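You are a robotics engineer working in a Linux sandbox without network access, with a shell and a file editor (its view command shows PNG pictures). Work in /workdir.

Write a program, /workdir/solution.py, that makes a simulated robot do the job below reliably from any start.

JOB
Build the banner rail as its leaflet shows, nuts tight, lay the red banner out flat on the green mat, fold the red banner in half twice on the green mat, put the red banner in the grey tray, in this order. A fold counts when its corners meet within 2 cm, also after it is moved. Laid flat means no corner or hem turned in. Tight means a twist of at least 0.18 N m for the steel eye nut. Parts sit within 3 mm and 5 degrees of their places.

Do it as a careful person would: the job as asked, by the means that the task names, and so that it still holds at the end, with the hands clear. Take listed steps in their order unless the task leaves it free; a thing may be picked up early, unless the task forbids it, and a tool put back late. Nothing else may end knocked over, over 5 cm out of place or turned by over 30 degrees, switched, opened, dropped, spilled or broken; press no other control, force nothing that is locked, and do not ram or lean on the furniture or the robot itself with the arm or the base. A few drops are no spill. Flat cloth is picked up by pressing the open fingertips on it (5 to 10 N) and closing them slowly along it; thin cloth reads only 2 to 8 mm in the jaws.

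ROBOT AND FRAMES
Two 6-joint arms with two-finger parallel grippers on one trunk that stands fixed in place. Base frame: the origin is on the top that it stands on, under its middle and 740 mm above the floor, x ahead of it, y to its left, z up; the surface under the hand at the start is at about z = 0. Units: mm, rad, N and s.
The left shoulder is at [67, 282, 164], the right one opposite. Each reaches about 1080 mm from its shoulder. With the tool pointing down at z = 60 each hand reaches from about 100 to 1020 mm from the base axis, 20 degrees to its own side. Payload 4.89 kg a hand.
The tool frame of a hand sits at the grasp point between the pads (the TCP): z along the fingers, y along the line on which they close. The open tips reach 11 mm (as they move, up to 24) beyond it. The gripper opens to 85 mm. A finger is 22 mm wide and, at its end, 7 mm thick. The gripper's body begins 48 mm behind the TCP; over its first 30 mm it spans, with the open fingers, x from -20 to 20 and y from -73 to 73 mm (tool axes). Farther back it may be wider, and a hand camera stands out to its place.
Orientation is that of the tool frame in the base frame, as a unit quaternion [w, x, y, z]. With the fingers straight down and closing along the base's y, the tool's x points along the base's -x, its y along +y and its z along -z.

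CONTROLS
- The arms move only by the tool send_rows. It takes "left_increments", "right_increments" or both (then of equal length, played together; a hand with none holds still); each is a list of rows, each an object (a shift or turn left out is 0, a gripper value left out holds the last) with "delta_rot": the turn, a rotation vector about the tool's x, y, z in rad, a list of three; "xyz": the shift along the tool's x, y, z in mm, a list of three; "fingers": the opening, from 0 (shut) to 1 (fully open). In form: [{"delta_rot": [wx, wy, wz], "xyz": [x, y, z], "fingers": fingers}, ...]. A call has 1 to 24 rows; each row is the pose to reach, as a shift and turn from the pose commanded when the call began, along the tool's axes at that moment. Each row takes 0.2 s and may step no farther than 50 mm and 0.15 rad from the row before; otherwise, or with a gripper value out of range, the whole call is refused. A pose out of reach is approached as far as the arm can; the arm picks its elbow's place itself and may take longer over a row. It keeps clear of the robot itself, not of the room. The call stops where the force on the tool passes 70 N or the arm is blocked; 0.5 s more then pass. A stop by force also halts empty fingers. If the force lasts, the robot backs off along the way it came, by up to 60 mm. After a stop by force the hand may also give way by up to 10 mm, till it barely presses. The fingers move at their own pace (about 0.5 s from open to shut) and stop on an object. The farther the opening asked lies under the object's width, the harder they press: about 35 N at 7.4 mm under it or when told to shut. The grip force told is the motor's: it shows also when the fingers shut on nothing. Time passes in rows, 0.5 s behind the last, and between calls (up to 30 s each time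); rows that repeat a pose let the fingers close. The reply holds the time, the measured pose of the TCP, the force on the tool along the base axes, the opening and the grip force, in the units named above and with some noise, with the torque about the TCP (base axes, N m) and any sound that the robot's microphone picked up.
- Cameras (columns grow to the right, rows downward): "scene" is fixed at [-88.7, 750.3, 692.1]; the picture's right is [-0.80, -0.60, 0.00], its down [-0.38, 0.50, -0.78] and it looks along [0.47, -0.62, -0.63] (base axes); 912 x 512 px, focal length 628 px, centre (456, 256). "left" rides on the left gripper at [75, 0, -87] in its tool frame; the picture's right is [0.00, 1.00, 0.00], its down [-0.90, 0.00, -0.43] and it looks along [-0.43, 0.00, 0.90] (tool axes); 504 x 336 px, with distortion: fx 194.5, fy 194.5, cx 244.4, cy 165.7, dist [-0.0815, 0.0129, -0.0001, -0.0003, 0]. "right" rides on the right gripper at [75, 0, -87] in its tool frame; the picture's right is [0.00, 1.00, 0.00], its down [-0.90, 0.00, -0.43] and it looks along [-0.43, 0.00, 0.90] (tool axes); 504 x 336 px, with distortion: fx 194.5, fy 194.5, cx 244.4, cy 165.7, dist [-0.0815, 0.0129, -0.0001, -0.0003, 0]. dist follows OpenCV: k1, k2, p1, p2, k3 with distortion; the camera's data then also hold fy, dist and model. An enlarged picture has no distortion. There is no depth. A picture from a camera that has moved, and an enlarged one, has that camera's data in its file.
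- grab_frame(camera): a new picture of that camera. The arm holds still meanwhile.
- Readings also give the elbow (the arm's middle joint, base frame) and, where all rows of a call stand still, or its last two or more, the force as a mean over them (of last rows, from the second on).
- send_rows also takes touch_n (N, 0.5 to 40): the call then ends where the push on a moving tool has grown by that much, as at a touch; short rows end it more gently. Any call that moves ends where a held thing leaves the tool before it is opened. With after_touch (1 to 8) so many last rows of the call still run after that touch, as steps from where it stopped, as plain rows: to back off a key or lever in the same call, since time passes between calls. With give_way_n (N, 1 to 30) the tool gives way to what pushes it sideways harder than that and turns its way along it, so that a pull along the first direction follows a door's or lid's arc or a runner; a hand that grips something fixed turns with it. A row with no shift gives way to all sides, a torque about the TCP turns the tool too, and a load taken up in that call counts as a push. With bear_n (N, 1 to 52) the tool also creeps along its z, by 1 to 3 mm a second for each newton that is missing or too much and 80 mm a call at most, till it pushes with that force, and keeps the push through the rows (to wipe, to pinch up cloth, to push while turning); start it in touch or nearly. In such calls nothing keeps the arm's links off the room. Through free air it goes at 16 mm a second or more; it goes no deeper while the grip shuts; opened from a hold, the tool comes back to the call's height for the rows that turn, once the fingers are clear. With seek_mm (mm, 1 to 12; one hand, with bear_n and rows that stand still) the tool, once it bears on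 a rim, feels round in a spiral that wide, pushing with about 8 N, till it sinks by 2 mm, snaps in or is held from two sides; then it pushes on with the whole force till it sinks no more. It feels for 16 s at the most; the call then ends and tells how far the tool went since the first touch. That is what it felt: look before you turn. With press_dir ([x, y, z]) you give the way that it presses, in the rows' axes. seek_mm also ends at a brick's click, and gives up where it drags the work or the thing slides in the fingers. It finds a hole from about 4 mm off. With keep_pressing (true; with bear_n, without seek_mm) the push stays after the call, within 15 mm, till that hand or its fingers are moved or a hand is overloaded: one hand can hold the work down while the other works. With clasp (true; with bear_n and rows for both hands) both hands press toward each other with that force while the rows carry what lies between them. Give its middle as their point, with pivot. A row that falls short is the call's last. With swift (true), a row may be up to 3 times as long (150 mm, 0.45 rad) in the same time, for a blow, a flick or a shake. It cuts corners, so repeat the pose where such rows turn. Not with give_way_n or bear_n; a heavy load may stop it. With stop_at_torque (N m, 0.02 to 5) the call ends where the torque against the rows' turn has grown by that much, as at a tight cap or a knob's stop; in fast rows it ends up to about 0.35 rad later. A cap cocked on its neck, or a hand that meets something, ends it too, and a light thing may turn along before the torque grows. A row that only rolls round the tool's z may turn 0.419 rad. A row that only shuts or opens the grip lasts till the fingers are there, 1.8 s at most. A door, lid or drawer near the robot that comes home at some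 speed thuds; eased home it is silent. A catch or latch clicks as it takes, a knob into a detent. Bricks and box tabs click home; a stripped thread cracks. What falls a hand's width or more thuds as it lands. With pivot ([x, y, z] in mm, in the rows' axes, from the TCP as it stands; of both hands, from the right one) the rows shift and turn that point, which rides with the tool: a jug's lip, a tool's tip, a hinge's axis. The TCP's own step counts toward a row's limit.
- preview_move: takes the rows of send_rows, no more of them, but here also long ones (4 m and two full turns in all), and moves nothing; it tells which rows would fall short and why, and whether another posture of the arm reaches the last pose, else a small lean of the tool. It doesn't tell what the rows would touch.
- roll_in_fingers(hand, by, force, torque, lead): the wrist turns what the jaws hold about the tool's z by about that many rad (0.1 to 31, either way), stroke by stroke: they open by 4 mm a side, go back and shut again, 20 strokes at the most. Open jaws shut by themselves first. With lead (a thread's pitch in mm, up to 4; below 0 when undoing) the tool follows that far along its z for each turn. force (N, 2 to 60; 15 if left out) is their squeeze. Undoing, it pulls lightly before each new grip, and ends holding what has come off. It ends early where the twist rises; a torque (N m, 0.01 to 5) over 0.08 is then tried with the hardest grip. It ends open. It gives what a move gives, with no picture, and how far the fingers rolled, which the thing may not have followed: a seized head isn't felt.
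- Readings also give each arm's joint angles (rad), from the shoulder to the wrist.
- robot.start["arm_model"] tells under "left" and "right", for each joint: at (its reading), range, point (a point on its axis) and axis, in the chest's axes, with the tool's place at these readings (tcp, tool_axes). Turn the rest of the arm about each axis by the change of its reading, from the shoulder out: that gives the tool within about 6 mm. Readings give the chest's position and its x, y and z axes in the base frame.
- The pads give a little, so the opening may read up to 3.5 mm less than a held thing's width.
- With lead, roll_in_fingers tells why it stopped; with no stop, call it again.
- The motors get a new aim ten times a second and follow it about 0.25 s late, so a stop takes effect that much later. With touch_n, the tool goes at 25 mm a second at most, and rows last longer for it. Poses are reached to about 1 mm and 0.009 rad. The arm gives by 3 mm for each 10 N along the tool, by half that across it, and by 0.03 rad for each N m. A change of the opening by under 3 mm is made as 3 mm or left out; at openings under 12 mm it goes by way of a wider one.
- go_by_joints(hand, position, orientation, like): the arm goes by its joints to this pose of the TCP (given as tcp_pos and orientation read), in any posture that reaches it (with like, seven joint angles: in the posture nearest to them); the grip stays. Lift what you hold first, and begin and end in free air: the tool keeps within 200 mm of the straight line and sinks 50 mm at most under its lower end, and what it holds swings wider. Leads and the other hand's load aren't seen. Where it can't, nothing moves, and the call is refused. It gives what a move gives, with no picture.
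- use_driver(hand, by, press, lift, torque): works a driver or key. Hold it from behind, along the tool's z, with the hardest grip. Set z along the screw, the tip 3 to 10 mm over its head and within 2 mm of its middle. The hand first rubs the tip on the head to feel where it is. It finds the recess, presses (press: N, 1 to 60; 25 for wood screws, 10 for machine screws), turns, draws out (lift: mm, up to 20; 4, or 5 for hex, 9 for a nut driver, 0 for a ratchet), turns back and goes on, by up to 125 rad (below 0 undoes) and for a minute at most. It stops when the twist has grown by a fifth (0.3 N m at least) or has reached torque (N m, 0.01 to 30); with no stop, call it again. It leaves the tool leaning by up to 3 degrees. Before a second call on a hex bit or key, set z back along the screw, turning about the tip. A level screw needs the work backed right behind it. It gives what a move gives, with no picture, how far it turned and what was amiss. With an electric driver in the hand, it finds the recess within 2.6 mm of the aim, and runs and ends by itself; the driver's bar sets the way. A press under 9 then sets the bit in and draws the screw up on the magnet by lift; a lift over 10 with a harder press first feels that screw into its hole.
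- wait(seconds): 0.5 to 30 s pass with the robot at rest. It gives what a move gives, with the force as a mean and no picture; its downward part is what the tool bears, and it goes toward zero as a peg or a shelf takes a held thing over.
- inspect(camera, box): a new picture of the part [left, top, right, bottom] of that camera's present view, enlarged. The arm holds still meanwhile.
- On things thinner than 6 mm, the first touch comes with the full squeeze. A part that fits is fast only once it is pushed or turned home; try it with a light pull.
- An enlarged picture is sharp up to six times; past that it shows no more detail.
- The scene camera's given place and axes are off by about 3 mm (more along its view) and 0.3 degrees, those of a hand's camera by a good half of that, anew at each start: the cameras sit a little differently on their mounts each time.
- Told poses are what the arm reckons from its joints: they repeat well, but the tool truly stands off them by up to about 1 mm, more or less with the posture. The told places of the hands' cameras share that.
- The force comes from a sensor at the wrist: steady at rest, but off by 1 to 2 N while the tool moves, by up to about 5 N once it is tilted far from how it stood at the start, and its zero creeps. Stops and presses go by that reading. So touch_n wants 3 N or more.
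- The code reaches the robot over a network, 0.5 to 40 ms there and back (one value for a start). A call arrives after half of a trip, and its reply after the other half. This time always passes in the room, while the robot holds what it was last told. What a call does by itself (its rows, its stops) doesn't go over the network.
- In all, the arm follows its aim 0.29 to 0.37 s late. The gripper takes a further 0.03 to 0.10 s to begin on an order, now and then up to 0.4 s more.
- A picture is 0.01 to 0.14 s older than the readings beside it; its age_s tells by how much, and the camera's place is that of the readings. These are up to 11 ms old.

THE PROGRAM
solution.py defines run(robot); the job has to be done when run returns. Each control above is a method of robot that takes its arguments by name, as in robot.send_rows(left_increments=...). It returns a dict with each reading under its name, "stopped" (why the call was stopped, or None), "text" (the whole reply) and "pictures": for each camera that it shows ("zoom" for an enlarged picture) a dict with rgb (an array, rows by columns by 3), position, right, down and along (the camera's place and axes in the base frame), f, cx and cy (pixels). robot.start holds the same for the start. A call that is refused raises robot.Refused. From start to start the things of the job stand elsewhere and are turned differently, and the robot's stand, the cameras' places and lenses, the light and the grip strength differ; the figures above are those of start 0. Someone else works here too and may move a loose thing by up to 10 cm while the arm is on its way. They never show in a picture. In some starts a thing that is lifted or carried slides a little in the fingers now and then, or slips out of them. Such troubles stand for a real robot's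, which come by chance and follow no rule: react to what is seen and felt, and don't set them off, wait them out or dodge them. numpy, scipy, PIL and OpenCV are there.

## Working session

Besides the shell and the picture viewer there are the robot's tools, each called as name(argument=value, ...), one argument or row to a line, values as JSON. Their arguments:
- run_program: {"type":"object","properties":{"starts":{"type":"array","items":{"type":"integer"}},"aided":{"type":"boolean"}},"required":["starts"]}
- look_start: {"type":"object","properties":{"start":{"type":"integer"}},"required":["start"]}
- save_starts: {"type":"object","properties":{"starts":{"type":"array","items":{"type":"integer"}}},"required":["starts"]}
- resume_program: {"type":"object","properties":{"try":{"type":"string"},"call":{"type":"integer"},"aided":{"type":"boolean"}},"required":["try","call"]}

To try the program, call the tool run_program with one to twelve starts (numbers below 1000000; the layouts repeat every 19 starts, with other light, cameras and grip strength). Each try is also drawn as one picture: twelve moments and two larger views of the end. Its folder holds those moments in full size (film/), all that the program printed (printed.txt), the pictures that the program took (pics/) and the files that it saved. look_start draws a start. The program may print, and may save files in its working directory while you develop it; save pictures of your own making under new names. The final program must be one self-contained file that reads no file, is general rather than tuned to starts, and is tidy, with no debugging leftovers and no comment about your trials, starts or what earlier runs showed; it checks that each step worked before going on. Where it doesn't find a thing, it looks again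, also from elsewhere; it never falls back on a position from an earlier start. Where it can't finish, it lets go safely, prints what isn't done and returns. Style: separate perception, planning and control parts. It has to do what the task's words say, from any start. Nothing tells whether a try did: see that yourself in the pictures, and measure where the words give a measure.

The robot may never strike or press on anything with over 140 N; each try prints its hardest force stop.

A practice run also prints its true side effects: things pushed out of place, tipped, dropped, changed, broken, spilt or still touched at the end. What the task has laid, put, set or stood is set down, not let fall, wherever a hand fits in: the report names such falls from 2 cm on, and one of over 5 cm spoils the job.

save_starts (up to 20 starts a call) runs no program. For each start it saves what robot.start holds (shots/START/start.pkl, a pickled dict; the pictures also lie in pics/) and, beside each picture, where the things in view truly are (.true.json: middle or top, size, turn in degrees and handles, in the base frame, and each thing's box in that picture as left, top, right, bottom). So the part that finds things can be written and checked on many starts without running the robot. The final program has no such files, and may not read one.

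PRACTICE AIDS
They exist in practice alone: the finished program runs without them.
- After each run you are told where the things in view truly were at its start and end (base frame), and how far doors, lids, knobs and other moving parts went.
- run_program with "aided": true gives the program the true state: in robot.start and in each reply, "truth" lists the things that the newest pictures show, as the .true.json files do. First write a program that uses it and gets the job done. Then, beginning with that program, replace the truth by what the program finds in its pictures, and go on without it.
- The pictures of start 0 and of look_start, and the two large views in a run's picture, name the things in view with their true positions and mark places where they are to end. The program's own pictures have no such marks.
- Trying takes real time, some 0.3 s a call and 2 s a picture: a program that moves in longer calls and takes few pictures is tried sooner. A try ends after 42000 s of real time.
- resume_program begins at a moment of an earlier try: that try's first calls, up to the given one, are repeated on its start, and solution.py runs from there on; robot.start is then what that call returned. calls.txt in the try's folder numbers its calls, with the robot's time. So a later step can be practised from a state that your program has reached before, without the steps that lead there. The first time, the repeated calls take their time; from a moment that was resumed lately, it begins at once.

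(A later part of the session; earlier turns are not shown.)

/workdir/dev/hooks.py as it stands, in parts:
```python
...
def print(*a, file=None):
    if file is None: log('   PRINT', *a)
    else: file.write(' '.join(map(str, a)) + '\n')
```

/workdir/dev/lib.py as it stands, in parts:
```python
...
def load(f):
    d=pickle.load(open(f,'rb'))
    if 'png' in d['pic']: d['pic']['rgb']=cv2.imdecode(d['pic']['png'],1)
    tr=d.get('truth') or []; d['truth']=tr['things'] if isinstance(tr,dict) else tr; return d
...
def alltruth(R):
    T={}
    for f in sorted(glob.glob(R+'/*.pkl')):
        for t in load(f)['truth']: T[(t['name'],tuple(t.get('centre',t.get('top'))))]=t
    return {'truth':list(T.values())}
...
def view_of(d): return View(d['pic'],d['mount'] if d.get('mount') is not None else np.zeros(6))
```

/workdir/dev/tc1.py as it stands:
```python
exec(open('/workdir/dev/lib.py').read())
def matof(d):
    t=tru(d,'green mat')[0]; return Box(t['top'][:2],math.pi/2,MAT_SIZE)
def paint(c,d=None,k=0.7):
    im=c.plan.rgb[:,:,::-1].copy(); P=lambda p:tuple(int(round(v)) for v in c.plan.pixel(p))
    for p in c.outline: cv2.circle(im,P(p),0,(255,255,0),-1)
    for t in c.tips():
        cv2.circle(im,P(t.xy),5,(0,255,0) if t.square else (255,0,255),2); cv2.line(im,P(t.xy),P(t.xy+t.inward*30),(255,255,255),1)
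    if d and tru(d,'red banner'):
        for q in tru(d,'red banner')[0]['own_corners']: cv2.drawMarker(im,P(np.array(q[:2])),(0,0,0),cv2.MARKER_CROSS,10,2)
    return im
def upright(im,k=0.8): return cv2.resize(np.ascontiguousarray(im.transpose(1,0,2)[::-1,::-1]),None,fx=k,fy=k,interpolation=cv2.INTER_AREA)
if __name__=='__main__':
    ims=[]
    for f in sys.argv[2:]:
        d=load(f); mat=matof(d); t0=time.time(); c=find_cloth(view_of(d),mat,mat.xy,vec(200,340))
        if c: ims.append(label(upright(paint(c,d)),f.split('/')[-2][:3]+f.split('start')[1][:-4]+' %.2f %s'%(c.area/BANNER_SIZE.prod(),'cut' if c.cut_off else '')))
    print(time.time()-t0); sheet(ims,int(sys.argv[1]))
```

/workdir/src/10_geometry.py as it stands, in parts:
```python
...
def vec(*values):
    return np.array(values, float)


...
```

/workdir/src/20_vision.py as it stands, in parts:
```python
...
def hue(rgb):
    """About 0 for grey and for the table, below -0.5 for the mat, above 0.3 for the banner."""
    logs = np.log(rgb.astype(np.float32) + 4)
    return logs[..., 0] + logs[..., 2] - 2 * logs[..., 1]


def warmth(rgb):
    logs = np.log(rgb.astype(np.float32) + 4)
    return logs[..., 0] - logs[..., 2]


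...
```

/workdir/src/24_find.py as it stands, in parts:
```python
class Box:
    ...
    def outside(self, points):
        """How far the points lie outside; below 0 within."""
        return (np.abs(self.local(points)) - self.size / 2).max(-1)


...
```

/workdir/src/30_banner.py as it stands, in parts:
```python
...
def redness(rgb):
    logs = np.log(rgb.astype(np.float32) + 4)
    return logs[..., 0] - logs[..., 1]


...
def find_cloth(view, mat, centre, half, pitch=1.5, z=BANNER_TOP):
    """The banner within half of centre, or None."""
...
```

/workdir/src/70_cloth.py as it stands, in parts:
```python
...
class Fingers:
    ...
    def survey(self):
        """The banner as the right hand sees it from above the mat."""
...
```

View /workdir/view/a.png

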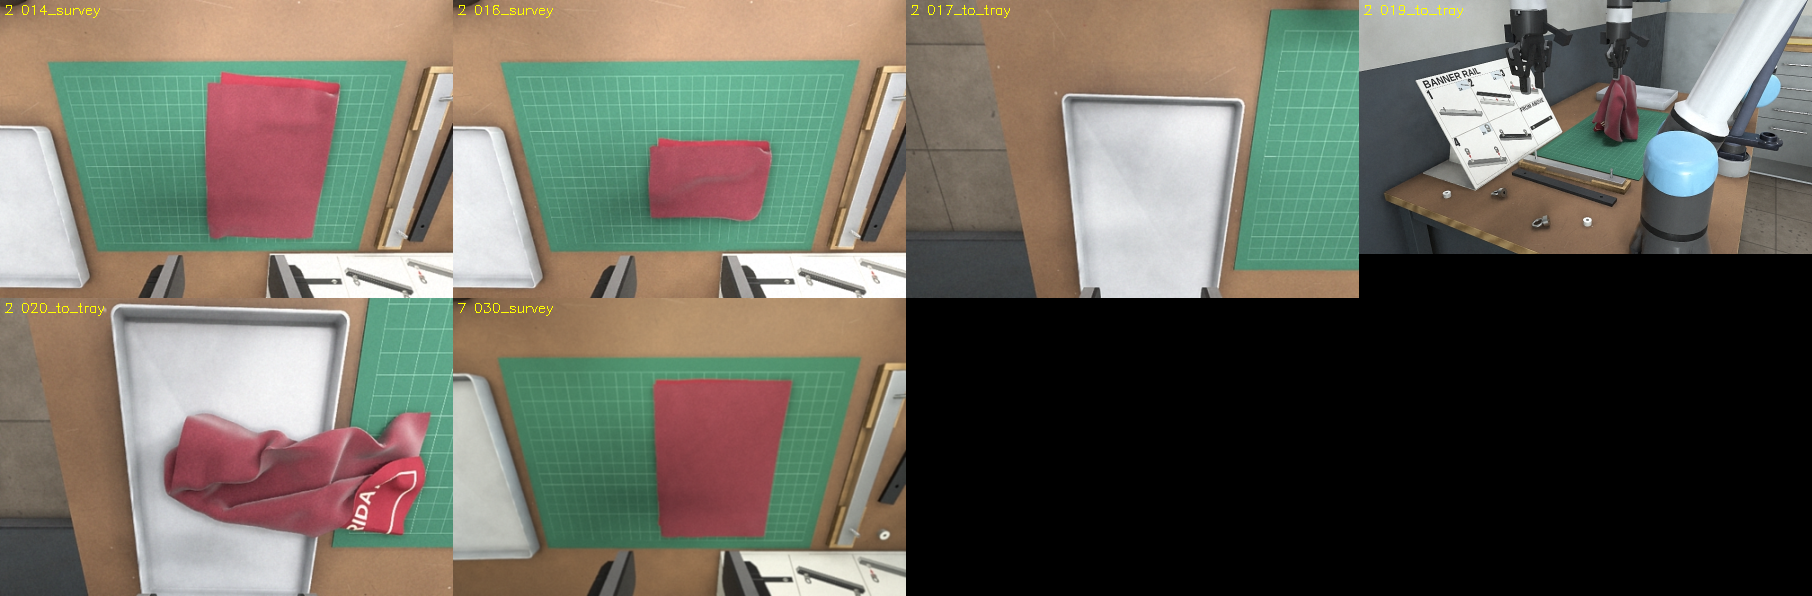

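```bash
cd /workdir
cat > dev/an3.py <<'E'
exec(open('/workdir/dev/tc1.py').read().split("if __name__")[0])
out=[]
for s in range(12):
    R='/workdir/runs/022_start%d'%s; mat=matof(alltruth(R)); vals=[]
    for f in sorted(glob.glob(R+'/*survey.pkl')):
        d=load(f)
        if d['pic']['f']<200: continue
        c=find_cloth(view_of(d),mat,mat.xy,vec(200,340)); rgb=cv2.GaussianBlur(c.plan.rgb,(0,0),1.0)
        inner=(c.depths>5)&(hue(rgb)>0.35); g=c.plan.seen&(c.depths<-10)&(mat.outside(c.plan.xy)<-8)
        tb=c.plan.seen&(np.abs(hue(rgb))<0.2)&(np.abs(warmth(rgb)-0.43)<0.2)
        vals.append(redness(rgb)[inner]); m=np.median(redness(rgb)[g]); t=np.median(redness(rgb)[tb])
    v=np.concatenate(vals); h=np.histogram(v,np.arange(0.5,1.75,0.07))[0]
    print(s,'mat %.2f table %.2f'%(m,t),' '.join('%2d'%x for x in np.round(100*h/h.sum())))
print(np.arange(0.5,1.75,0.07))
E
python dev/an3.py
```

```text
0 mat -0.49 table 0.29  3  3  3  5  5  5  6 19 48  3  0  0  0  0  0  0  0
1 mat -0.58 table 0.21  3  3  4  4  4  7 39 31  3  1  0  0  0  0  0  0  0
2 mat -0.54 table 0.22  1  3 47 45  0  0  1  1  1  0  0  0  0  0  0  0  0
3 mat -0.61 table 0.17  4 20 28  3  4 12 25  4  0  0  0  0  0  0  0  0  0
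4 mat -0.57 table 0.21  4  8 44  6  3  4 19 11  1  0  0  0  0  0  0  0  0
5 mat -0.60 table 0.20  3  4 17  3  4  7 49 13  0  0  0  0  0  0  0  0  0
6 mat -0.62 table 0.18  3  6 18  4  5  9 42 12  0  0  0  0  0  0  0  0  0
7 mat -0.55 table 0.23  2  3 22 45  2  2  5 17  2  0  0  0  0  0  0  0  0
8 mat -0.54 table 0.23  4  4  7 12  4  6 10 41 13  1  0  0  0  0  0  0  0
9 mat -0.62 table 0.18  3  8 33  3  3  6 39  4  0  0  0  0  0  0  0  0  0
10 mat -0.60 table 0.18  2 12 82  1  0  1  2  0  0  0  0  0  0  0  0  0  0
11 mat -0.59 table 0.21  3  3  6  3  4  8 53 18  0  0  0  0  0  0  0  0  0
[0.5  0.57 0.64 0.71 0.78 0.85 0.92 0.99 1.06 1.13 1.2  1.27 1.34 1.41 1.48 1.55 1.62 1.69]
```

```bash
cd /workdir; ls; wc -l src/*.py dev/*.py
```

```text
dev
pics
runs
shots
solution.py
src
start0
view
   121 src/10_geometry.py
   233 src/20_vision.py
    98 src/22_shapes.py
   141 src/24_find.py
   104 src/30_banner.py
   119 src/40_grasps.py
    99 src/45_pinches.py
   132 src/50_arms.py
    93 src/52_eyes.py
   419 src/60_rail.py
   283 src/70_cloth.py
    23 dev/an1.py
    16 dev/an2.py
    14 dev/an3.py
    53 dev/base0.py
    12 dev/c1.py
    20 dev/c2.py
    30 dev/c3.py
    15 dev/c4.py
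    15 dev/c5.py
    56 dev/cl.py
    35 dev/devlib.py
    34 dev/e2.py
   118 dev/e3.py
    26 dev/e4.py
    50 dev/e5.py
    76 dev/e6.py
    14 dev/e7.py
    17 dev/e8.py
    34 dev/e9.py
    58 dev/f1.py
    73 dev/hooks.py
    31 dev/lib.py
    64 dev/mock.py
    17 dev/pk.py
     9 dev/r1.py
    15 dev/r2.py
    15 dev/sc.py
    15 dev/sheet.py
    13 dev/st.py
    12 dev/sv.py
    18 dev/t1.py
    22 dev/t2.py
    11 dev/t3.py
    10 dev/t4.py
    14 dev/t5.py
     6 dev/t6.py
    20 dev/t7.py
    13 dev/t8.py
    30 dev/t9.py
    18 dev/tc1.py
  2984 total
```

```bash
cd /workdir; cat src/10_geometry.py src/20_vision.py src/22_shapes.py
```

```text
import math
from collections import namedtuple

import cv2
import numpy as np
from scipy import ndimage, optimize
from scipy.spatial.transform import Rotation

# ======================================================================================
# Geometry
# ======================================================================================

UP = np.array([0.0, 0.0, 1.0])
TOOL_DOWN = np.diag([-1.0, 1.0, -1.0])
HANDS = ("left", "right")


class Failed(Exception):
    """A step of the job cannot be completed."""


class Mishap(Exception):
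    """An attempt went wrong; another one may succeed."""


def vec(*values):
    return np.array(values, float)


def unit(v):
    v = np.asarray(v, float)
    return v / max(np.linalg.norm(v), 1e-9)


def norm(v):
    return float(np.linalg.norm(v))


def at_height(p, z):
    return vec(p[0], p[1], z)


def heading(v):
    return math.atan2(v[1], v[0])


def direction(angle):
    return vec(math.cos(angle), math.sin(angle))


def across(v):
    return vec(-v[1], v[0])


def wrap(angle, period=2 * math.pi):
    return (angle + period / 2) % period - period / 2


def turn(rotvec):
    return Rotation.from_rotvec(rotvec).as_matrix()


def rotvec_of(matrix):
    return Rotation.from_matrix(matrix).as_rotvec()


def tool(yaw=0.0, pitch=0.0):
    """Tool axes, fingers down. The camera faces along yaw; pitch > 0 leans the hand that way."""
    return turn([0, 0, yaw]) @ turn([0, pitch, 0]) @ TOOL_DOWN


def other(hand):
    return "right" if hand == "left" else "left"


# The arms: base axes, the side on which the wrist is set off, and link lengths.
ARM_BASE = {"left": vec(60, 420), "right": vec(60, -420)}
WRIST_SIDE = {"left": -1.0, "right": 1.0}
WRIST_OFFSET, WRIST_TO_TCP = 133.0, 242.0


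def finger_reach(opening):
    """How far the fingertips stand beyond the TCP."""
    return 24.0 - 13.0 * (opening / 85.0) ** 2.5


def arm_heading(hand, position, axes=TOOL_DOWN):
    """The direction in which the arm's plane points when its hand has this pose."""
    wrist = (position - WRIST_TO_TCP * axes[:, 2])[:2] - ARM_BASE[hand]
    return heading(wrist) - WRIST_SIDE[hand] * math.asin(min(1.0, WRIST_OFFSET / norm(wrist)))


def split_yaw(axes):
    """Returns yaw and lean (a rotation vector) with axes = Rz(yaw) turn(lean) TOOL_DOWN."""
    _, _, z, w = Rotation.from_matrix(axes @ TOOL_DOWN).as_quat()
    yaw = wrap(2 * math.atan2(z, w))
    return yaw, rotvec_of(turn([0, 0, -yaw]) @ axes @ TOOL_DOWN)


def wrist_roll(hand, position, axes):
    return wrap(split_yaw(axes)[0] - arm_heading(hand, position, axes))


def swing_path(hand, start, end, count=12):
    """Poses between two poses that circle the arm's base and keep the wrist within its range."""
    ends = []
    for p, r in (start, end):
        offset = p[:2] - ARM_BASE[hand]
        bearing = wrap(heading(offset) + WRIST_SIDE[hand] * 0.6) - WRIST_SIDE[hand] * 0.6
        facing = bearing + wrap(arm_heading(hand, p, r) - bearing)
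        ends.append(np.r_[bearing, norm(offset), p[2], facing + wrist_roll(hand, p, r), split_yaw(r)[1]])
    poses = []
    for k in range(1, count + 1):
        v = ends[0] + (ends[1] - ends[0]) * k / count
        poses.append((at_height(ARM_BASE[hand] + v[1] * direction(v[0]), v[2]),
                      turn([0, 0, v[3]]) @ turn(v[4:]) @ TOOL_DOWN))
    return poses


def leveled(axes):
    return tool(split_yaw(axes)[0])

# ======================================================================================
# Perception: cameras, top views and outline fitting
# ======================================================================================

FINGER_LINE = 0.13
TABLE_WARMTH, WARMTH_SPAN = 0.43, 0.48


def hue(rgb):
    """About 0 for grey and for the table, below -0.5 for the mat, above 0.3 for the banner."""
    logs = np.log(rgb.astype(np.float32) + 4)
    return logs[..., 0] + logs[..., 2] - 2 * logs[..., 1]


def warmth(rgb):
    logs = np.log(rgb.astype(np.float32) + 4)
    return logs[..., 0] - logs[..., 2]


def lightness(rgb):
    return np.log(rgb.astype(np.float32).mean(-1) + 4)


def disc(radius):
    size = 2 * max(1, int(round(radius))) + 1
    return cv2.getStructuringElement(cv2.MORPH_ELLIPSE, (size, size))


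def morph(mask, operation, radius):
    return cv2.morphologyEx(mask.astype(np.uint8), operation, disc(radius)) > 0


def largest(mask):
    labels, count = ndimage.label(mask)
    return labels == 1 + np.bincount(labels.ravel(), minlength=2)[1:].argmax() if count else mask


def hull(mask):
    filled = np.zeros(mask.shape, np.uint8)
    if mask.any():
        cv2.fillConvexPoly(filled, cv2.convexHull(np.argwhere(mask)[:, ::-1].astype(np.int32)), 1)
    return filled > 0


class View:
    """A picture with its camera; mount corrects the told camera pose (shift, turn; camera axes)."""

    def __init__(self, picture, mount=np.zeros(6)):
        self.picture = picture
        self.rgb = np.asarray(picture["rgb"])[:, :, :3]
        told = np.array([picture["right"], picture["down"], picture["along"]], float).T
        self.eye = np.array(picture["position"], float) + told @ mount[:3]
        self.axes = told @ turn(mount[3:])
        self.focal = vec(picture["f"], picture.get("fy", picture["f"]))
        self.centre = vec(picture["cx"], picture["cy"]) - 0.5
        self.radial = np.array(picture.get("dist", [0, 0]), float)[:2]
        self.tensors = {}

    def project(self, points):
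        local = (np.asarray(points, float) - self.eye) @ self.axes
        xy = local[..., :2] / np.maximum(local[..., 2:], 1.0)
        r2 = np.minimum((xy ** 2).sum(-1, keepdims=True), 9.0)
        return xy * (1 + self.radial[0] * r2 + self.radial[1] * r2 ** 2) * self.focal + self.centre

    def scale(self, point):
        """Pixels to a millimetre at this point."""
        return self.focal[0] / max(1.0, (np.asarray(point, float) - self.eye) @ self.axes[:, 2])

    def shows(self, pixels, margin=1.0):
        """Which pixels lie in the picture and above the hand's own fingers."""
        height, width = self.rgb.shape[:2]
        bottom = min(height - 1, self.centre[1] + FINGER_LINE * self.focal[1])
        return ((pixels[..., 0] >= margin) & (pixels[..., 0] <= width - 1 - margin)
                & (pixels[..., 1] >= margin) & (pixels[..., 1] <= bottom - margin))

    def edge_strength(self, pixels, normals, blur):
        """How clearly (0 to 1) the picture has an edge across the normals at these pixels."""
        blur = round(blur, 1)
        if blur not in self.tensors:
            image = np.log(self.rgb.astype(np.float32) + 25.0)
            gx, gy = (ndimage.gaussian_filter(image, (blur, blur, 0), order=order) * (2.5 * blur)
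                      for order in ((0, 1, 0), (1, 0, 0)))
            self.tensors[blur] = [(a * b).mean(2) for a, b in ((gx, gx), (gx, gy), (gy, gy))]
        where = [pixels[..., 1], pixels[..., 0]]
        xx, xy, yy = (ndimage.map_coordinates(t, where, order=1) for t in self.tensors[blur])
        nx, ny = normals[..., 0], normals[..., 1]
        over = np.maximum(xx * nx * nx + 2 * xy * nx * ny + yy * ny * ny, 0)
        strength = np.maximum(np.sqrt(over) - np.sqrt(np.maximum(xx + yy - over, 0)), 0)
        return strength / (strength + 0.15)


class Plan:
    """A picture laid out on a level plane; columns run along angle, rows across it."""

    def __init__(self, view, centre, half, z, pitch, angle=0.0):
        self.view, self.z, self.pitch = view, z, pitch
        self.basis = np.array([direction(angle), across(direction(angle))])
        count = np.round(np.ones(2) * half / pitch).astype(int)
        self.origin = np.asarray(centre[:2], float) - (count * pitch) @ self.basis
        self.xy = self.point(np.stack(np.meshgrid(*(np.arange(2 * n + 1) for n in count)), -1))
        pixels = view.project(np.dstack([self.xy, np.full(self.xy.shape[:2], z)])).astype(np.float32)
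        shrink = pitch * view.scale(at_height(centre, z))
        source = cv2.GaussianBlur(view.rgb, (0, 0), 0.4 * shrink) if shrink > 1.5 else view.rgb
        self.rgb = cv2.remap(source, pixels[..., 0], pixels[..., 1], cv2.INTER_LINEAR,
                             borderMode=cv2.BORDER_REPLICATE)
        self.seen = view.shows(pixels)

    def colours(self):
        """Hue, greyness (0 on the table, 1 on grey things) and lightness over that of the table."""
        rgb = cv2.GaussianBlur(self.rgb, (0, 0), 0.7)
        hues, warm, light = hue(rgb), warmth(rgb), lightness(rgb)
        table = self.seen & (np.abs(hues) < 0.2) & (np.abs(warm - TABLE_WARMTH) < 0.2)
        if table.sum() < 200:
            return hues, (TABLE_WARMTH - warm) / WARMTH_SPAN, light - np.median(light)
        return (hues - np.median(hues[table]), (np.median(warm[table]) - warm) / WARMTH_SPAN,
                light - np.median(light[table]))

    def point(self, pixels):
        return self.origin + (np.asarray(pixels, float) * self.pitch) @ self.basis

    def pixel(self, points):
        return (np.asarray(points, float)[..., :2] - self.origin) @ self.basis.T / self.pitch

    def cast(self, points):
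        """The pixels at which points above or below the plane appear."""
        rays = np.asarray(points, float) - self.view.eye
        ground = self.view.eye + rays * (self.z - self.view.eye[2]) / rays[..., 2:]
        return np.round(self.pixel(ground)).astype(np.int32)


def arc(centre, u, v, angles):
    """Points and tangents of a circle spanned by the radii u and v."""
    c, s = np.cos(angles)[:, None], np.sin(angles)[:, None]
    return np.hstack([centre + c * u + s * v, (c * v - s * u) / norm(u)])


def line(a, b, gap=1.0):
    shares = np.linspace(0.05, 0.95, max(2, int(norm(b - a) / gap)))[:, None]
    return np.hstack([a + shares * (b - a), np.tile(unit(b - a), (len(shares), 1))])


def circle(centre, axis, radius, gap=1.0):
    u = unit(np.cross(axis, vec(0.3, 0.9, 0.1))) * radius
    return arc(centre, u, np.cross(axis, u), np.linspace(0, 2 * math.pi, int(6.3 * radius / gap), endpoint=False))


def cylinder(eye, foot, top, radius, bore=0.0, gap=1.0):
    """The visible edges of a cylinder, as points with tangents."""
    near, far = (top, foot) if (eye - top) @ (top - foot) > (eye - foot) @ (foot - top) else (foot, top)
    axis = unit(near - far)
    side = unit(np.cross(axis, eye - near)) * radius
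    front = np.cross(side, axis)
    half = np.linspace(-1.5, 1.5, int(3 * radius / gap))
    slant = norm(np.cross(axis, unit(eye - near)))
    edges = [circle(near, axis, radius, gap), arc(far, front, side, half)]
    edges += [line(far + s, near + s, gap / max(slant, 0.05)) for s in (side, -side)]
    if bore and slant < 0.97:
        edges.append(circle(near, axis, bore, gap))
    return np.vstack(edges)


def outline_score(view, edges, blur, shifts=np.zeros((1, 2))):
    """The mean edge strength along the edges, for each level shift of them."""
    middle = edges[:, :3].mean(0)
    pixels = view.project(edges[:, :3])
    run = view.project(edges[:, :3] + 0.2 * edges[:, 3:]) - pixels
    normals = run[:, ::-1] * (1, -1) / np.maximum(np.linalg.norm(run, axis=1, keepdims=True), 1e-6)
    moves = view.project(middle + np.pad(shifts, ((0, 0), (0, 1)))) - view.project(middle)
    blur = max(0.9, blur * view.scale(middle))
    return view.edge_strength(pixels + moves[:, None], normals, blur).mean(1)


class Sighting:
    """Where a thing was seen: its place on the table, its heading and how well the outline fitted."""

    def __init__(self, xy, angle, score=1.0, kind="", floor=0.0):
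        self.xy, self.angle, self.score, self.kind, self.floor = np.asarray(xy, float), angle, score, kind, floor


def fit_outline(view, shape, xy, reach, angles=(0.0,), blur=0.8):
    """Searches round xy, and over the angles, for the pose at which shape(eye, xy, angle) fits best."""
    ticks = np.arange(-reach, reach + 0.01, 1.3 * blur)
    shifts = np.stack(np.meshgrid(ticks, ticks), -1).reshape(-1, 2)
    leads = []
    for angle in angles:
        scores = outline_score(view, shape(view.eye, xy, angle)[::2], blur, shifts)
        leads.append((scores.max(), *(xy + shifts[scores.argmax()]), angle))
    free = 3 if len(angles) > 1 else 2
    best = None
    for lead in sorted(leads, reverse=True)[:3]:
        pose = np.array(lead[1:])
        for width in (blur, 0.25):
            def misfit(change):
                x, y, angle = pose + np.pad(change, (0, 3 - free))
                return -outline_score(view, shape(view.eye, vec(x, y), angle), width)[0]
            steps = np.vstack([np.zeros(free), np.diag(vec(1, 1, 0.07)[:free] * width)])
            found = optimize.minimize(misfit, steps[0], method="Nelder-Mead",
                                      options={"initial_simplex": steps, "xatol": 0.02, "fatol": 1e-3, "maxfev": 70})
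            pose[:free] += found.x
        if best is None or -found.fun > best.score:
            best = Sighting(pose[:2], pose[2], -found.fun)
    return best


def peak(scores):
    """The column and row of the highest score, to a fraction of a pixel."""
    row, column = np.unravel_index(scores[1:-1, 1:-1].argmax(), np.array(scores.shape) - 2)
    place = []
    for first, (a, b, c) in ((column, scores[row + 1, column:column + 3]), (row, scores[row:row + 3, column + 1])):
        place.append(first + 1 + np.clip((a - c) / (2 * min(a - 2 * b + c, -1e-9)), -1, 1))
    return np.array(place)


def calibrate_mount(pictures, spot):
    """The camera mount error that makes pictures of one patterned spot agree, and their disagreement."""
    def pattern(view, half):
        grey = np.log(Plan(view, spot, half, spot[2], 0.2).rgb.astype(np.float32).sum(2) + 30)
        return cv2.GaussianBlur(grey, (0, 0), 1.5) - cv2.GaussianBlur(grey, (0, 0), 6)

    def misfit(values):
        mount, point = values[:6], at_height(values[6:], spot[2])
        views = [View(picture, mount) for picture in pictures]
        errors = [(view.project(point) - pixel) / view.scale(point) / 0.15 for view, pixel in zip(views, pixels)]
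        return np.r_[np.ravel(errors), mount[:3] / 2.0, mount[3:] / 0.003]

    told = [View(picture) for picture in pictures]
    template, pixels = pattern(told[0], 15), []
    for view in told:
        shift = peak(cv2.matchTemplate(pattern(view, 24), template, cv2.TM_CCOEFF_NORMED)) * 0.2 - 9
        pixels.append(view.project(spot + at_height(shift, 0)))
    found = optimize.least_squares(misfit, np.r_[np.zeros(6), spot[:2]], x_scale=[1, 1, 1, 0.003, 0.003, 0.003, 1, 1])
    return found.x[:6], 0.15 * np.abs(found.fun[:-6]).max()

# ======================================================================================
# Perception: the parts of the rail kit
# ======================================================================================

MAT_SIZE, MAT_TOP = vec(560, 340), 3.0
LEAFLET_DEPTH, LEAFLET_SLOPE = 195.0, 1.38
RAIL_SIZE, RAIL_TOP = vec(300, 30), 24.5
STUD_OFFSET, STUD_TOP = 115.0, 51.0
STRIP_SIZE, STRIP_THICKNESS = vec(300, 28), 9.0
SPACER_RADIUS, SPACER_HEIGHT = 9.0, 10.0
NUT_RADIUS, NUT_BASE_HEIGHT = 11.0, 10.2
EYE_HEIGHT, EYE_RADIUS, EYE_WIRE = 24.4, 11.4, 2.9
NUT_DROOP = math.radians(17)


def stud(foot_z):
    def shape(eye, xy, angle):
        top = at_height(xy, STUD_TOP)
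        return np.vstack([cylinder(eye, at_height(xy, foot_z), top - 0.7 * UP, 3.0, gap=0.4),
                          circle(top, UP, 2.2, 0.4)])
    return shape


def strip_end(floor):
    """The end of the strip that angle points to, placed by its hole."""
    def shape(eye, xy, angle):
        hole, along = at_height(xy, floor + STRIP_THICKNESS), at_height(direction(angle), 0)
        side, end = np.cross(UP, along) * STRIP_SIZE[1] / 2, hole + along * (STRIP_SIZE[0] / 2 - STUD_OFFSET)
        return np.vstack([circle(hole, UP, 3.7, 0.4), line(end - side, end + side, 1.0)]
                         + [line(hole + s - 25 * along, end + s, 2.0) for s in (side, -side)])
    return shape


def strip_sides(floor):
    def shape(eye, xy, angle):
        middle, along = at_height(xy, floor + STRIP_THICKNESS), at_height(direction(angle), 0)
        side = np.cross(UP, along) * STRIP_SIZE[1] / 2
        return np.vstack([line(middle + s - 20 * along, middle + s + 20 * along) for s in (side, -side)])
    return shape


def part_frame(kind, xy, angle, floor):
    """Foot and axis of a spacer or nut, and a direction across it that lies in the plane of a nut's eye."""
    along = at_height(direction(angle), 0)
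    if kind == "tipped spacer":
        return at_height(xy, floor + SPACER_RADIUS) - along * SPACER_HEIGHT / 2, along, UP
    if kind == "lying nut":
        axis = along * math.cos(NUT_DROOP) - UP * math.sin(NUT_DROOP)
        height = NUT_RADIUS * math.cos(NUT_DROOP) + NUT_BASE_HEIGHT / 2 * math.sin(NUT_DROOP)
        return at_height(xy, floor + height) - 11 * along - axis * NUT_BASE_HEIGHT / 2, axis, np.cross(UP, along)
    return at_height(xy, floor), UP, along


def eye_wire(foot, axis, side):
    return arc(foot + EYE_HEIGHT * axis, axis * EYE_RADIUS, side * EYE_RADIUS, np.arange(0, 6.28, 0.1))


def nut_edges(eye, foot, axis, side):
    def in_base(points):
        height = (points - foot) @ axis
        return ((height > 0.2) & (height < NUT_BASE_HEIGHT - 0.2)
                & (np.linalg.norm(points - foot - height[..., None] * axis, axis=-1) < NUT_RADIUS - 0.2))

    def in_eye(points):
        offset = points - foot - EYE_HEIGHT * axis
        spread = np.hypot(offset @ axis, offset @ side) - EYE_RADIUS
        return np.hypot(spread, offset @ np.cross(axis, side)) < EYE_WIRE - 0.4

    wire = eye_wire(foot, axis, side)
    rim = np.cross(wire[:, 3:], eye - wire[:, :3])
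    rim = np.pad(EYE_WIRE * rim / np.linalg.norm(rim, axis=1, keepdims=True), ((0, 0), (0, 3)))
    edges = np.vstack([cylinder(eye, foot, foot + NUT_BASE_HEIGHT * axis, NUT_RADIUS), wire + rim, wire - rim])
    rays = edges[:, None, :3] + np.arange(0, 36, 3.0)[:, None] * unit(eye - foot)
    return edges[~(in_base(rays) | in_eye(rays)).any(1)]


def part_outline(kind, floor):
    def shape(eye, xy, angle):
        foot, axis, side = part_frame(kind, xy, angle, floor)
        if "nut" in kind:
            return nut_edges(eye, foot, axis, side)
        return cylinder(eye, foot, foot + SPACER_HEIGHT * axis, SPACER_RADIUS, 3.3, 0.7)
    return shape


def part_silhouette(plan, kind, xy, angle, floor):
    """The pixels of a top view that such a part would cover, but for a face that mirrors the ground."""
    foot, axis, side = part_frame(kind, xy, angle, floor)
    radius, height = (NUT_RADIUS, NUT_BASE_HEIGHT) if "nut" in kind else (SPACER_RADIUS, SPACER_HEIGHT)
    ends = [plan.cast(circle(end, axis, radius, 2.0)[:, :3]) for end in (foot, foot + height * axis)]
    image = np.zeros(plan.seen.shape, np.uint8)
    cv2.fillConvexPoly(image, cv2.convexHull(np.vstack(ends)), 1)
    if "nut" in kind:
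        cv2.polylines(image, [plan.cast(eye_wire(foot, axis, side)[:, :3])], True, 1, int(2 * EYE_WIRE / plan.pitch) - 1)
    if kind == "lying nut" and (plan.view.eye - foot) @ axis < 0:
        cv2.fillConvexPoly(image, ends[0], 0)
    return image.astype(np.float32)
```

```bash
cd /workdir; cat src/30_banner.py src/45_pinches.py
```

```text
# ======================================================================================
# Perception: the banner
# ======================================================================================

BANNER_SIZE, BANNER_TOP = vec(430, 270), 4.5
OUTLINE_STEP = 2.0

# A place where the outline juts out: its angle, the way into the cloth and the directions of the two
# edges there. If these are straight and square, xy is where they meet, and gap how far the cloth stays from it.
Tip = namedtuple("Tip", "xy angle inward legs square gap")


def redness(rgb):
    logs = np.log(rgb.astype(np.float32) + 4)
    return logs[..., 0] - logs[..., 1]


def fit_line(points):
    """A point on the best line, its direction from the first point to the last, and the worst miss."""
    middle = points.mean(0)
    along = np.linalg.svd(points - middle, full_matrices=False)[2][0]
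    along = along * np.sign(along @ (points[-1] - points[0]))
    return middle, along, float(np.abs((points - middle) @ across(along)).max())


def meet(a, u, b, v):
    return a + u * ((b - a) @ across(v)) / (u @ across(v))


class Cloth:
    """The banner seen from above: its mask in a plan and its outline, counterclockwise."""

    def __init__(self, plan, mask):
        self.plan, self.mask = plan, mask
        self.area, self.centre = mask.sum() * plan.pitch ** 2, plan.xy[mask].mean(0)
        self.cut_off = bool((morph(mask, cv2.MORPH_DILATE, 2) & ~np.pad(plan.seen[1:-1, 1:-1], 1)).any())
        self.depths = (ndimage.distance_transform_edt(mask) - ndimage.distance_transform_edt(~mask)) * plan.pitch
        ring = max(cv2.findContours(mask.astype(np.uint8), cv2.RETR_EXTERNAL, cv2.CHAIN_APPROX_NONE)[0], key=len)
        ring = ndimage.gaussian_filter1d(plan.point(ring[::-1, 0]), 1.0, axis=0, mode="wrap")
        lengths = np.r_[0, np.cumsum(np.linalg.norm(np.diff(ring, axis=0), axis=1))]
        marks = np.arange(0, lengths[-1], OUTLINE_STEP)
        self.outline = np.stack([np.interp(marks, lengths, ring[:, k]) for k in (0, 1)], 1)

    def depth(self, points):
        """How far the points lie within the outline; below 0 outside."""
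        pixels = self.plan.pixel(np.atleast_2d(points))
        return ndimage.map_coordinates(self.depths, pixels.T[::-1], order=1, mode="nearest")

    def stretch(self, index, start, end):
        """The outline from start to end millimetres on from a point of it."""
        steps = np.arange(start, end + np.sign(end - start), np.sign(end - start) * OUTLINE_STEP) / OUTLINE_STEP
        return self.outline[(index + steps.astype(int)) % len(self.outline)]

    def tips(self):
        back, ahead = (np.roll(self.outline, shift, 0) - self.outline for shift in (20, -20))
        angles = (np.arctan2(back[:, 1], back[:, 0]) - np.arctan2(ahead[:, 1], ahead[:, 0])) % (2 * math.pi)
        tips = []
        for index in np.flatnonzero((angles == ndimage.minimum_filter1d(angles, 37, mode="wrap")) & (angles < 2.5)):
            xy = self.outline[index]
            (a, u, miss_a), (b, v, miss_b) = (fit_line(self.stretch(index, s * 24, s * 90)) for s in (1, -1))
            angle = (heading(v) - heading(u)) % (2 * math.pi)
            if max(miss_a, miss_b) < 5 and abs(angle - math.pi / 2) < 0.4 and norm(meet(a, u, b, v) - xy) < 34:
                xy = meet(a, u, b, v)
                tips.append(Tip(xy, angle, unit(u + v), (u, v), True, np.linalg.norm(self.outline - xy, axis=1).min()))
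            else:
                near = self.plan.xy[self.mask & (np.linalg.norm(self.plan.xy - xy, axis=-1) < 70)]
                tips.append(Tip(xy, angles[index], unit(near.mean(0) - xy), (u, v), False, 0.0))
        return tips


def find_cloth(view, mat, centre, half, pitch=1.5, z=BANNER_TOP):
    """The banner within half of centre, or None."""
    plan = Plan(view, centre, half, z, pitch)
    red = plan.seen & (plan.colours()[0] > 0.3)
    on_mat = plan.seen & (mat.outside(plan.xy) < -4) & (redness(cv2.GaussianBlur(plan.rgb, (0, 0), 0.7)) > 0.0)
    mask = morph(red, cv2.MORPH_CLOSE, 4 / pitch) | (on_mat & morph(red, cv2.MORPH_DILATE, 30 / pitch))
    mask = largest(ndimage.binary_fill_holes(morph(mask, cv2.MORPH_OPEN, 1)))
    return Cloth(plan, mask) if mask.sum() * pitch ** 2 > 600 else None


class Sheet:
    """Four straight edges fitted to a cloth: corners far left, near left, near right and far right."""

    def __init__(self, cloth, mat):
        box = box_round(cloth.plan, cloth.mask)
        turned = wrap(box.angle - mat.angle, math.pi / 2)
        frame = Box(box.xy, mat.angle + turned, (0, 0))
        local, self.cloth, self.dents, lines = frame.local(cloth.outline), cloth, [], []
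        half = np.ptp(local, axis=0) / 2
        for axis, sign in ((1, -1), (0, 1), (1, 1), (0, -1)):
            along, out = local[:, 1 - axis], sign * local[:, axis]
            edge = (out > 0.3 * half[axis]) & (np.abs(along) < max(half[1 - axis] - 32, 0.5 * half[1 - axis]))
            points = cloth.outline[edge if edge.sum() > 5 else out > 0].astype(np.float32)
            dx, dy, x, y = cv2.fitLine(points, cv2.DIST_HUBER, 2.0, 0.01, 0.01).ravel()
            lines.append((vec(x, y), vec(dx, dy)))
            self.dents.append(float(np.ptp((points - (x, y)) @ vec(-dy, dx))))
        self.corners = np.array([meet(*lines[k], *lines[(k + 1) % 4]) for k in range(4)])
        self.gaps = [np.linalg.norm(cloth.outline - corner, axis=1).min() for corner in self.corners]
        self.sides = np.linalg.norm(np.roll(self.corners, 1, 0) - self.corners, axis=1)

    def flaw(self, size):
        """By how many millimetres it departs from a rectangle of this size (across the mat, along it)."""
        return max(*self.gaps, *self.dents, *np.abs(self.sides - np.tile(size, 2)))

# ======================================================================================
# Planning: where to pinch the banner
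# ======================================================================================

TIP_REACH = finger_reach(0)
SIDE = {"left": 1.0, "right": -1.0}


class Pinch:
    """Where open jaws are set on the cloth; inward runs from the outer finger to the inner one.

    As the jaws close, the hand moves inward by drift times half the opening: with 1 the inner finger stays put.
    """

    def __init__(self, hand, spot, inward, yaw, opening=46.0, drift=1.0, lean=0.0):
        self.hand, self.spot, self.inward, self.yaw = hand, np.asarray(spot, float), inward, yaw
        self.opening, self.drift, self.lean = opening, drift, lean


def on_mat(mat, ahead, left):
    return mat.point(left, -ahead)


def ahead_of(mat):
    return mat.angle - math.pi / 2


def by_tips(tips, axes):
    """The pose at which the shut fingertips are at this point."""
    return tips - TIP_REACH * axes[:, 2], axes


def aloft(hand, tips, yaw):
    """A pose in the air; near its own base the hand has to lean away from it."""
    offset = tips[:2] - ARM_BASE[hand]
    lean = math.asin(np.clip((280 - norm(offset)) / (WRIST_TO_TCP + TIP_REACH), 0, 0.8))
    return by_tips(tips, leaned(tool(yaw), heading(offset), lean))


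def stance(hand, spot, yaw, scene, lean=0.0):
    """Axes with which both fingertips can stand on a spot, leaning as little off lean as can be; or None."""
    for change in (0, 0.12, -0.12, 0.24, -0.24, 0.36, -0.36, 0.48, -0.48, 0.6):
        position, axes = by_tips(at_height(spot, MAT_TOP), tool(yaw, lean + change))
        if (reach_margin(hand, position, axes) > 4 and scene.hand_room(position, axes) > 8
                and abs(wrist_roll(hand, position, axes)) < 2.9):
            return axes
    return None


def pinch_options(hand, spot, inward, scene, **details):
    """The pinches at a spot that the hand can make, each with the pitch it needs."""
    found = []
    for yaw in heading(inward) + SIDE[hand] * vec(1, -1) * math.pi / 2:
        pinch = Pinch(hand, spot, inward, wrap(yaw), **details)
        stances = [stance(hand, spot + inward * shift, yaw, scene) for shift in (0, pinch.drift * pinch.opening / 2)]
        if all(axes is not None for axes in stances):
            pinch.axes = min(stances, key=lambda axes: -axes[2, 2])
            found.append(pinch)
    return found


def leg_along(tip, way):
    """The edge of a square tip that runs this way, and its normal into the cloth; or None."""
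    for leg, beside in (tip.legs, tip.legs[::-1]):
        if tip.square and leg @ way > 0.95:
            return leg, across(leg) * np.sign(across(leg) @ beside)
    return None


def tip_pinch(hand, cloth, tip, scene, way=None, further=0.0):
    """A pinch near a tip: along the hem that runs that way if there is one, else along the tip's middle."""
    hem = None if way is None else leg_along(tip, way)
    if hem:
        spot = tip.xy + hem[0] * (42 + further) + hem[1] * 10
        spot = spot + hem[1] * np.clip(10 - np.mean(cloth.depth([spot + hem[0] * s for s in (-10, 0, 26)])), -6, 8)
        ways = [(spot, hem[0])]
    else:
        spot = tip.xy + tip.inward * (48 + further)
        ways = [(spot, tip.inward), (spot, across(tip.inward))]
    for spot, inward in ways:
        options = pinch_options(hand, spot, inward, scene)
        if options:
            return options[0]
    return None


def hem_pairs(cloth, mat):
    """Pairs of tips that seem to be the ends of a long hem, the most promising first."""
    tips, pairs = cloth.tips(), []
    for a in tips:
        for b in tips:
            way, length = unit(b.xy - a.xy), norm(b.xy - a.xy)
            hems = [leg_along(a, way), leg_along(b, -way)]
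            if (a.xy - b.xy) @ mat.basis[0] > 0 and 300 < length < BANNER_SIZE[0] + 35 and any(hems):
                gaps = sum(tip.gap for tip in (a, b))
                far = (a.xy + b.xy - 2 * cloth.centre) @ direction(ahead_of(mat)) > 0
                pairs.append((2 * sum(map(bool, hems)) - abs(length - BANNER_SIZE[0]) / 35 - gaps / 40 + 0.5 * far, a, b))
    return [(a, b) for _, a, b in sorted(pairs, key=lambda pair: -pair[0])]
```

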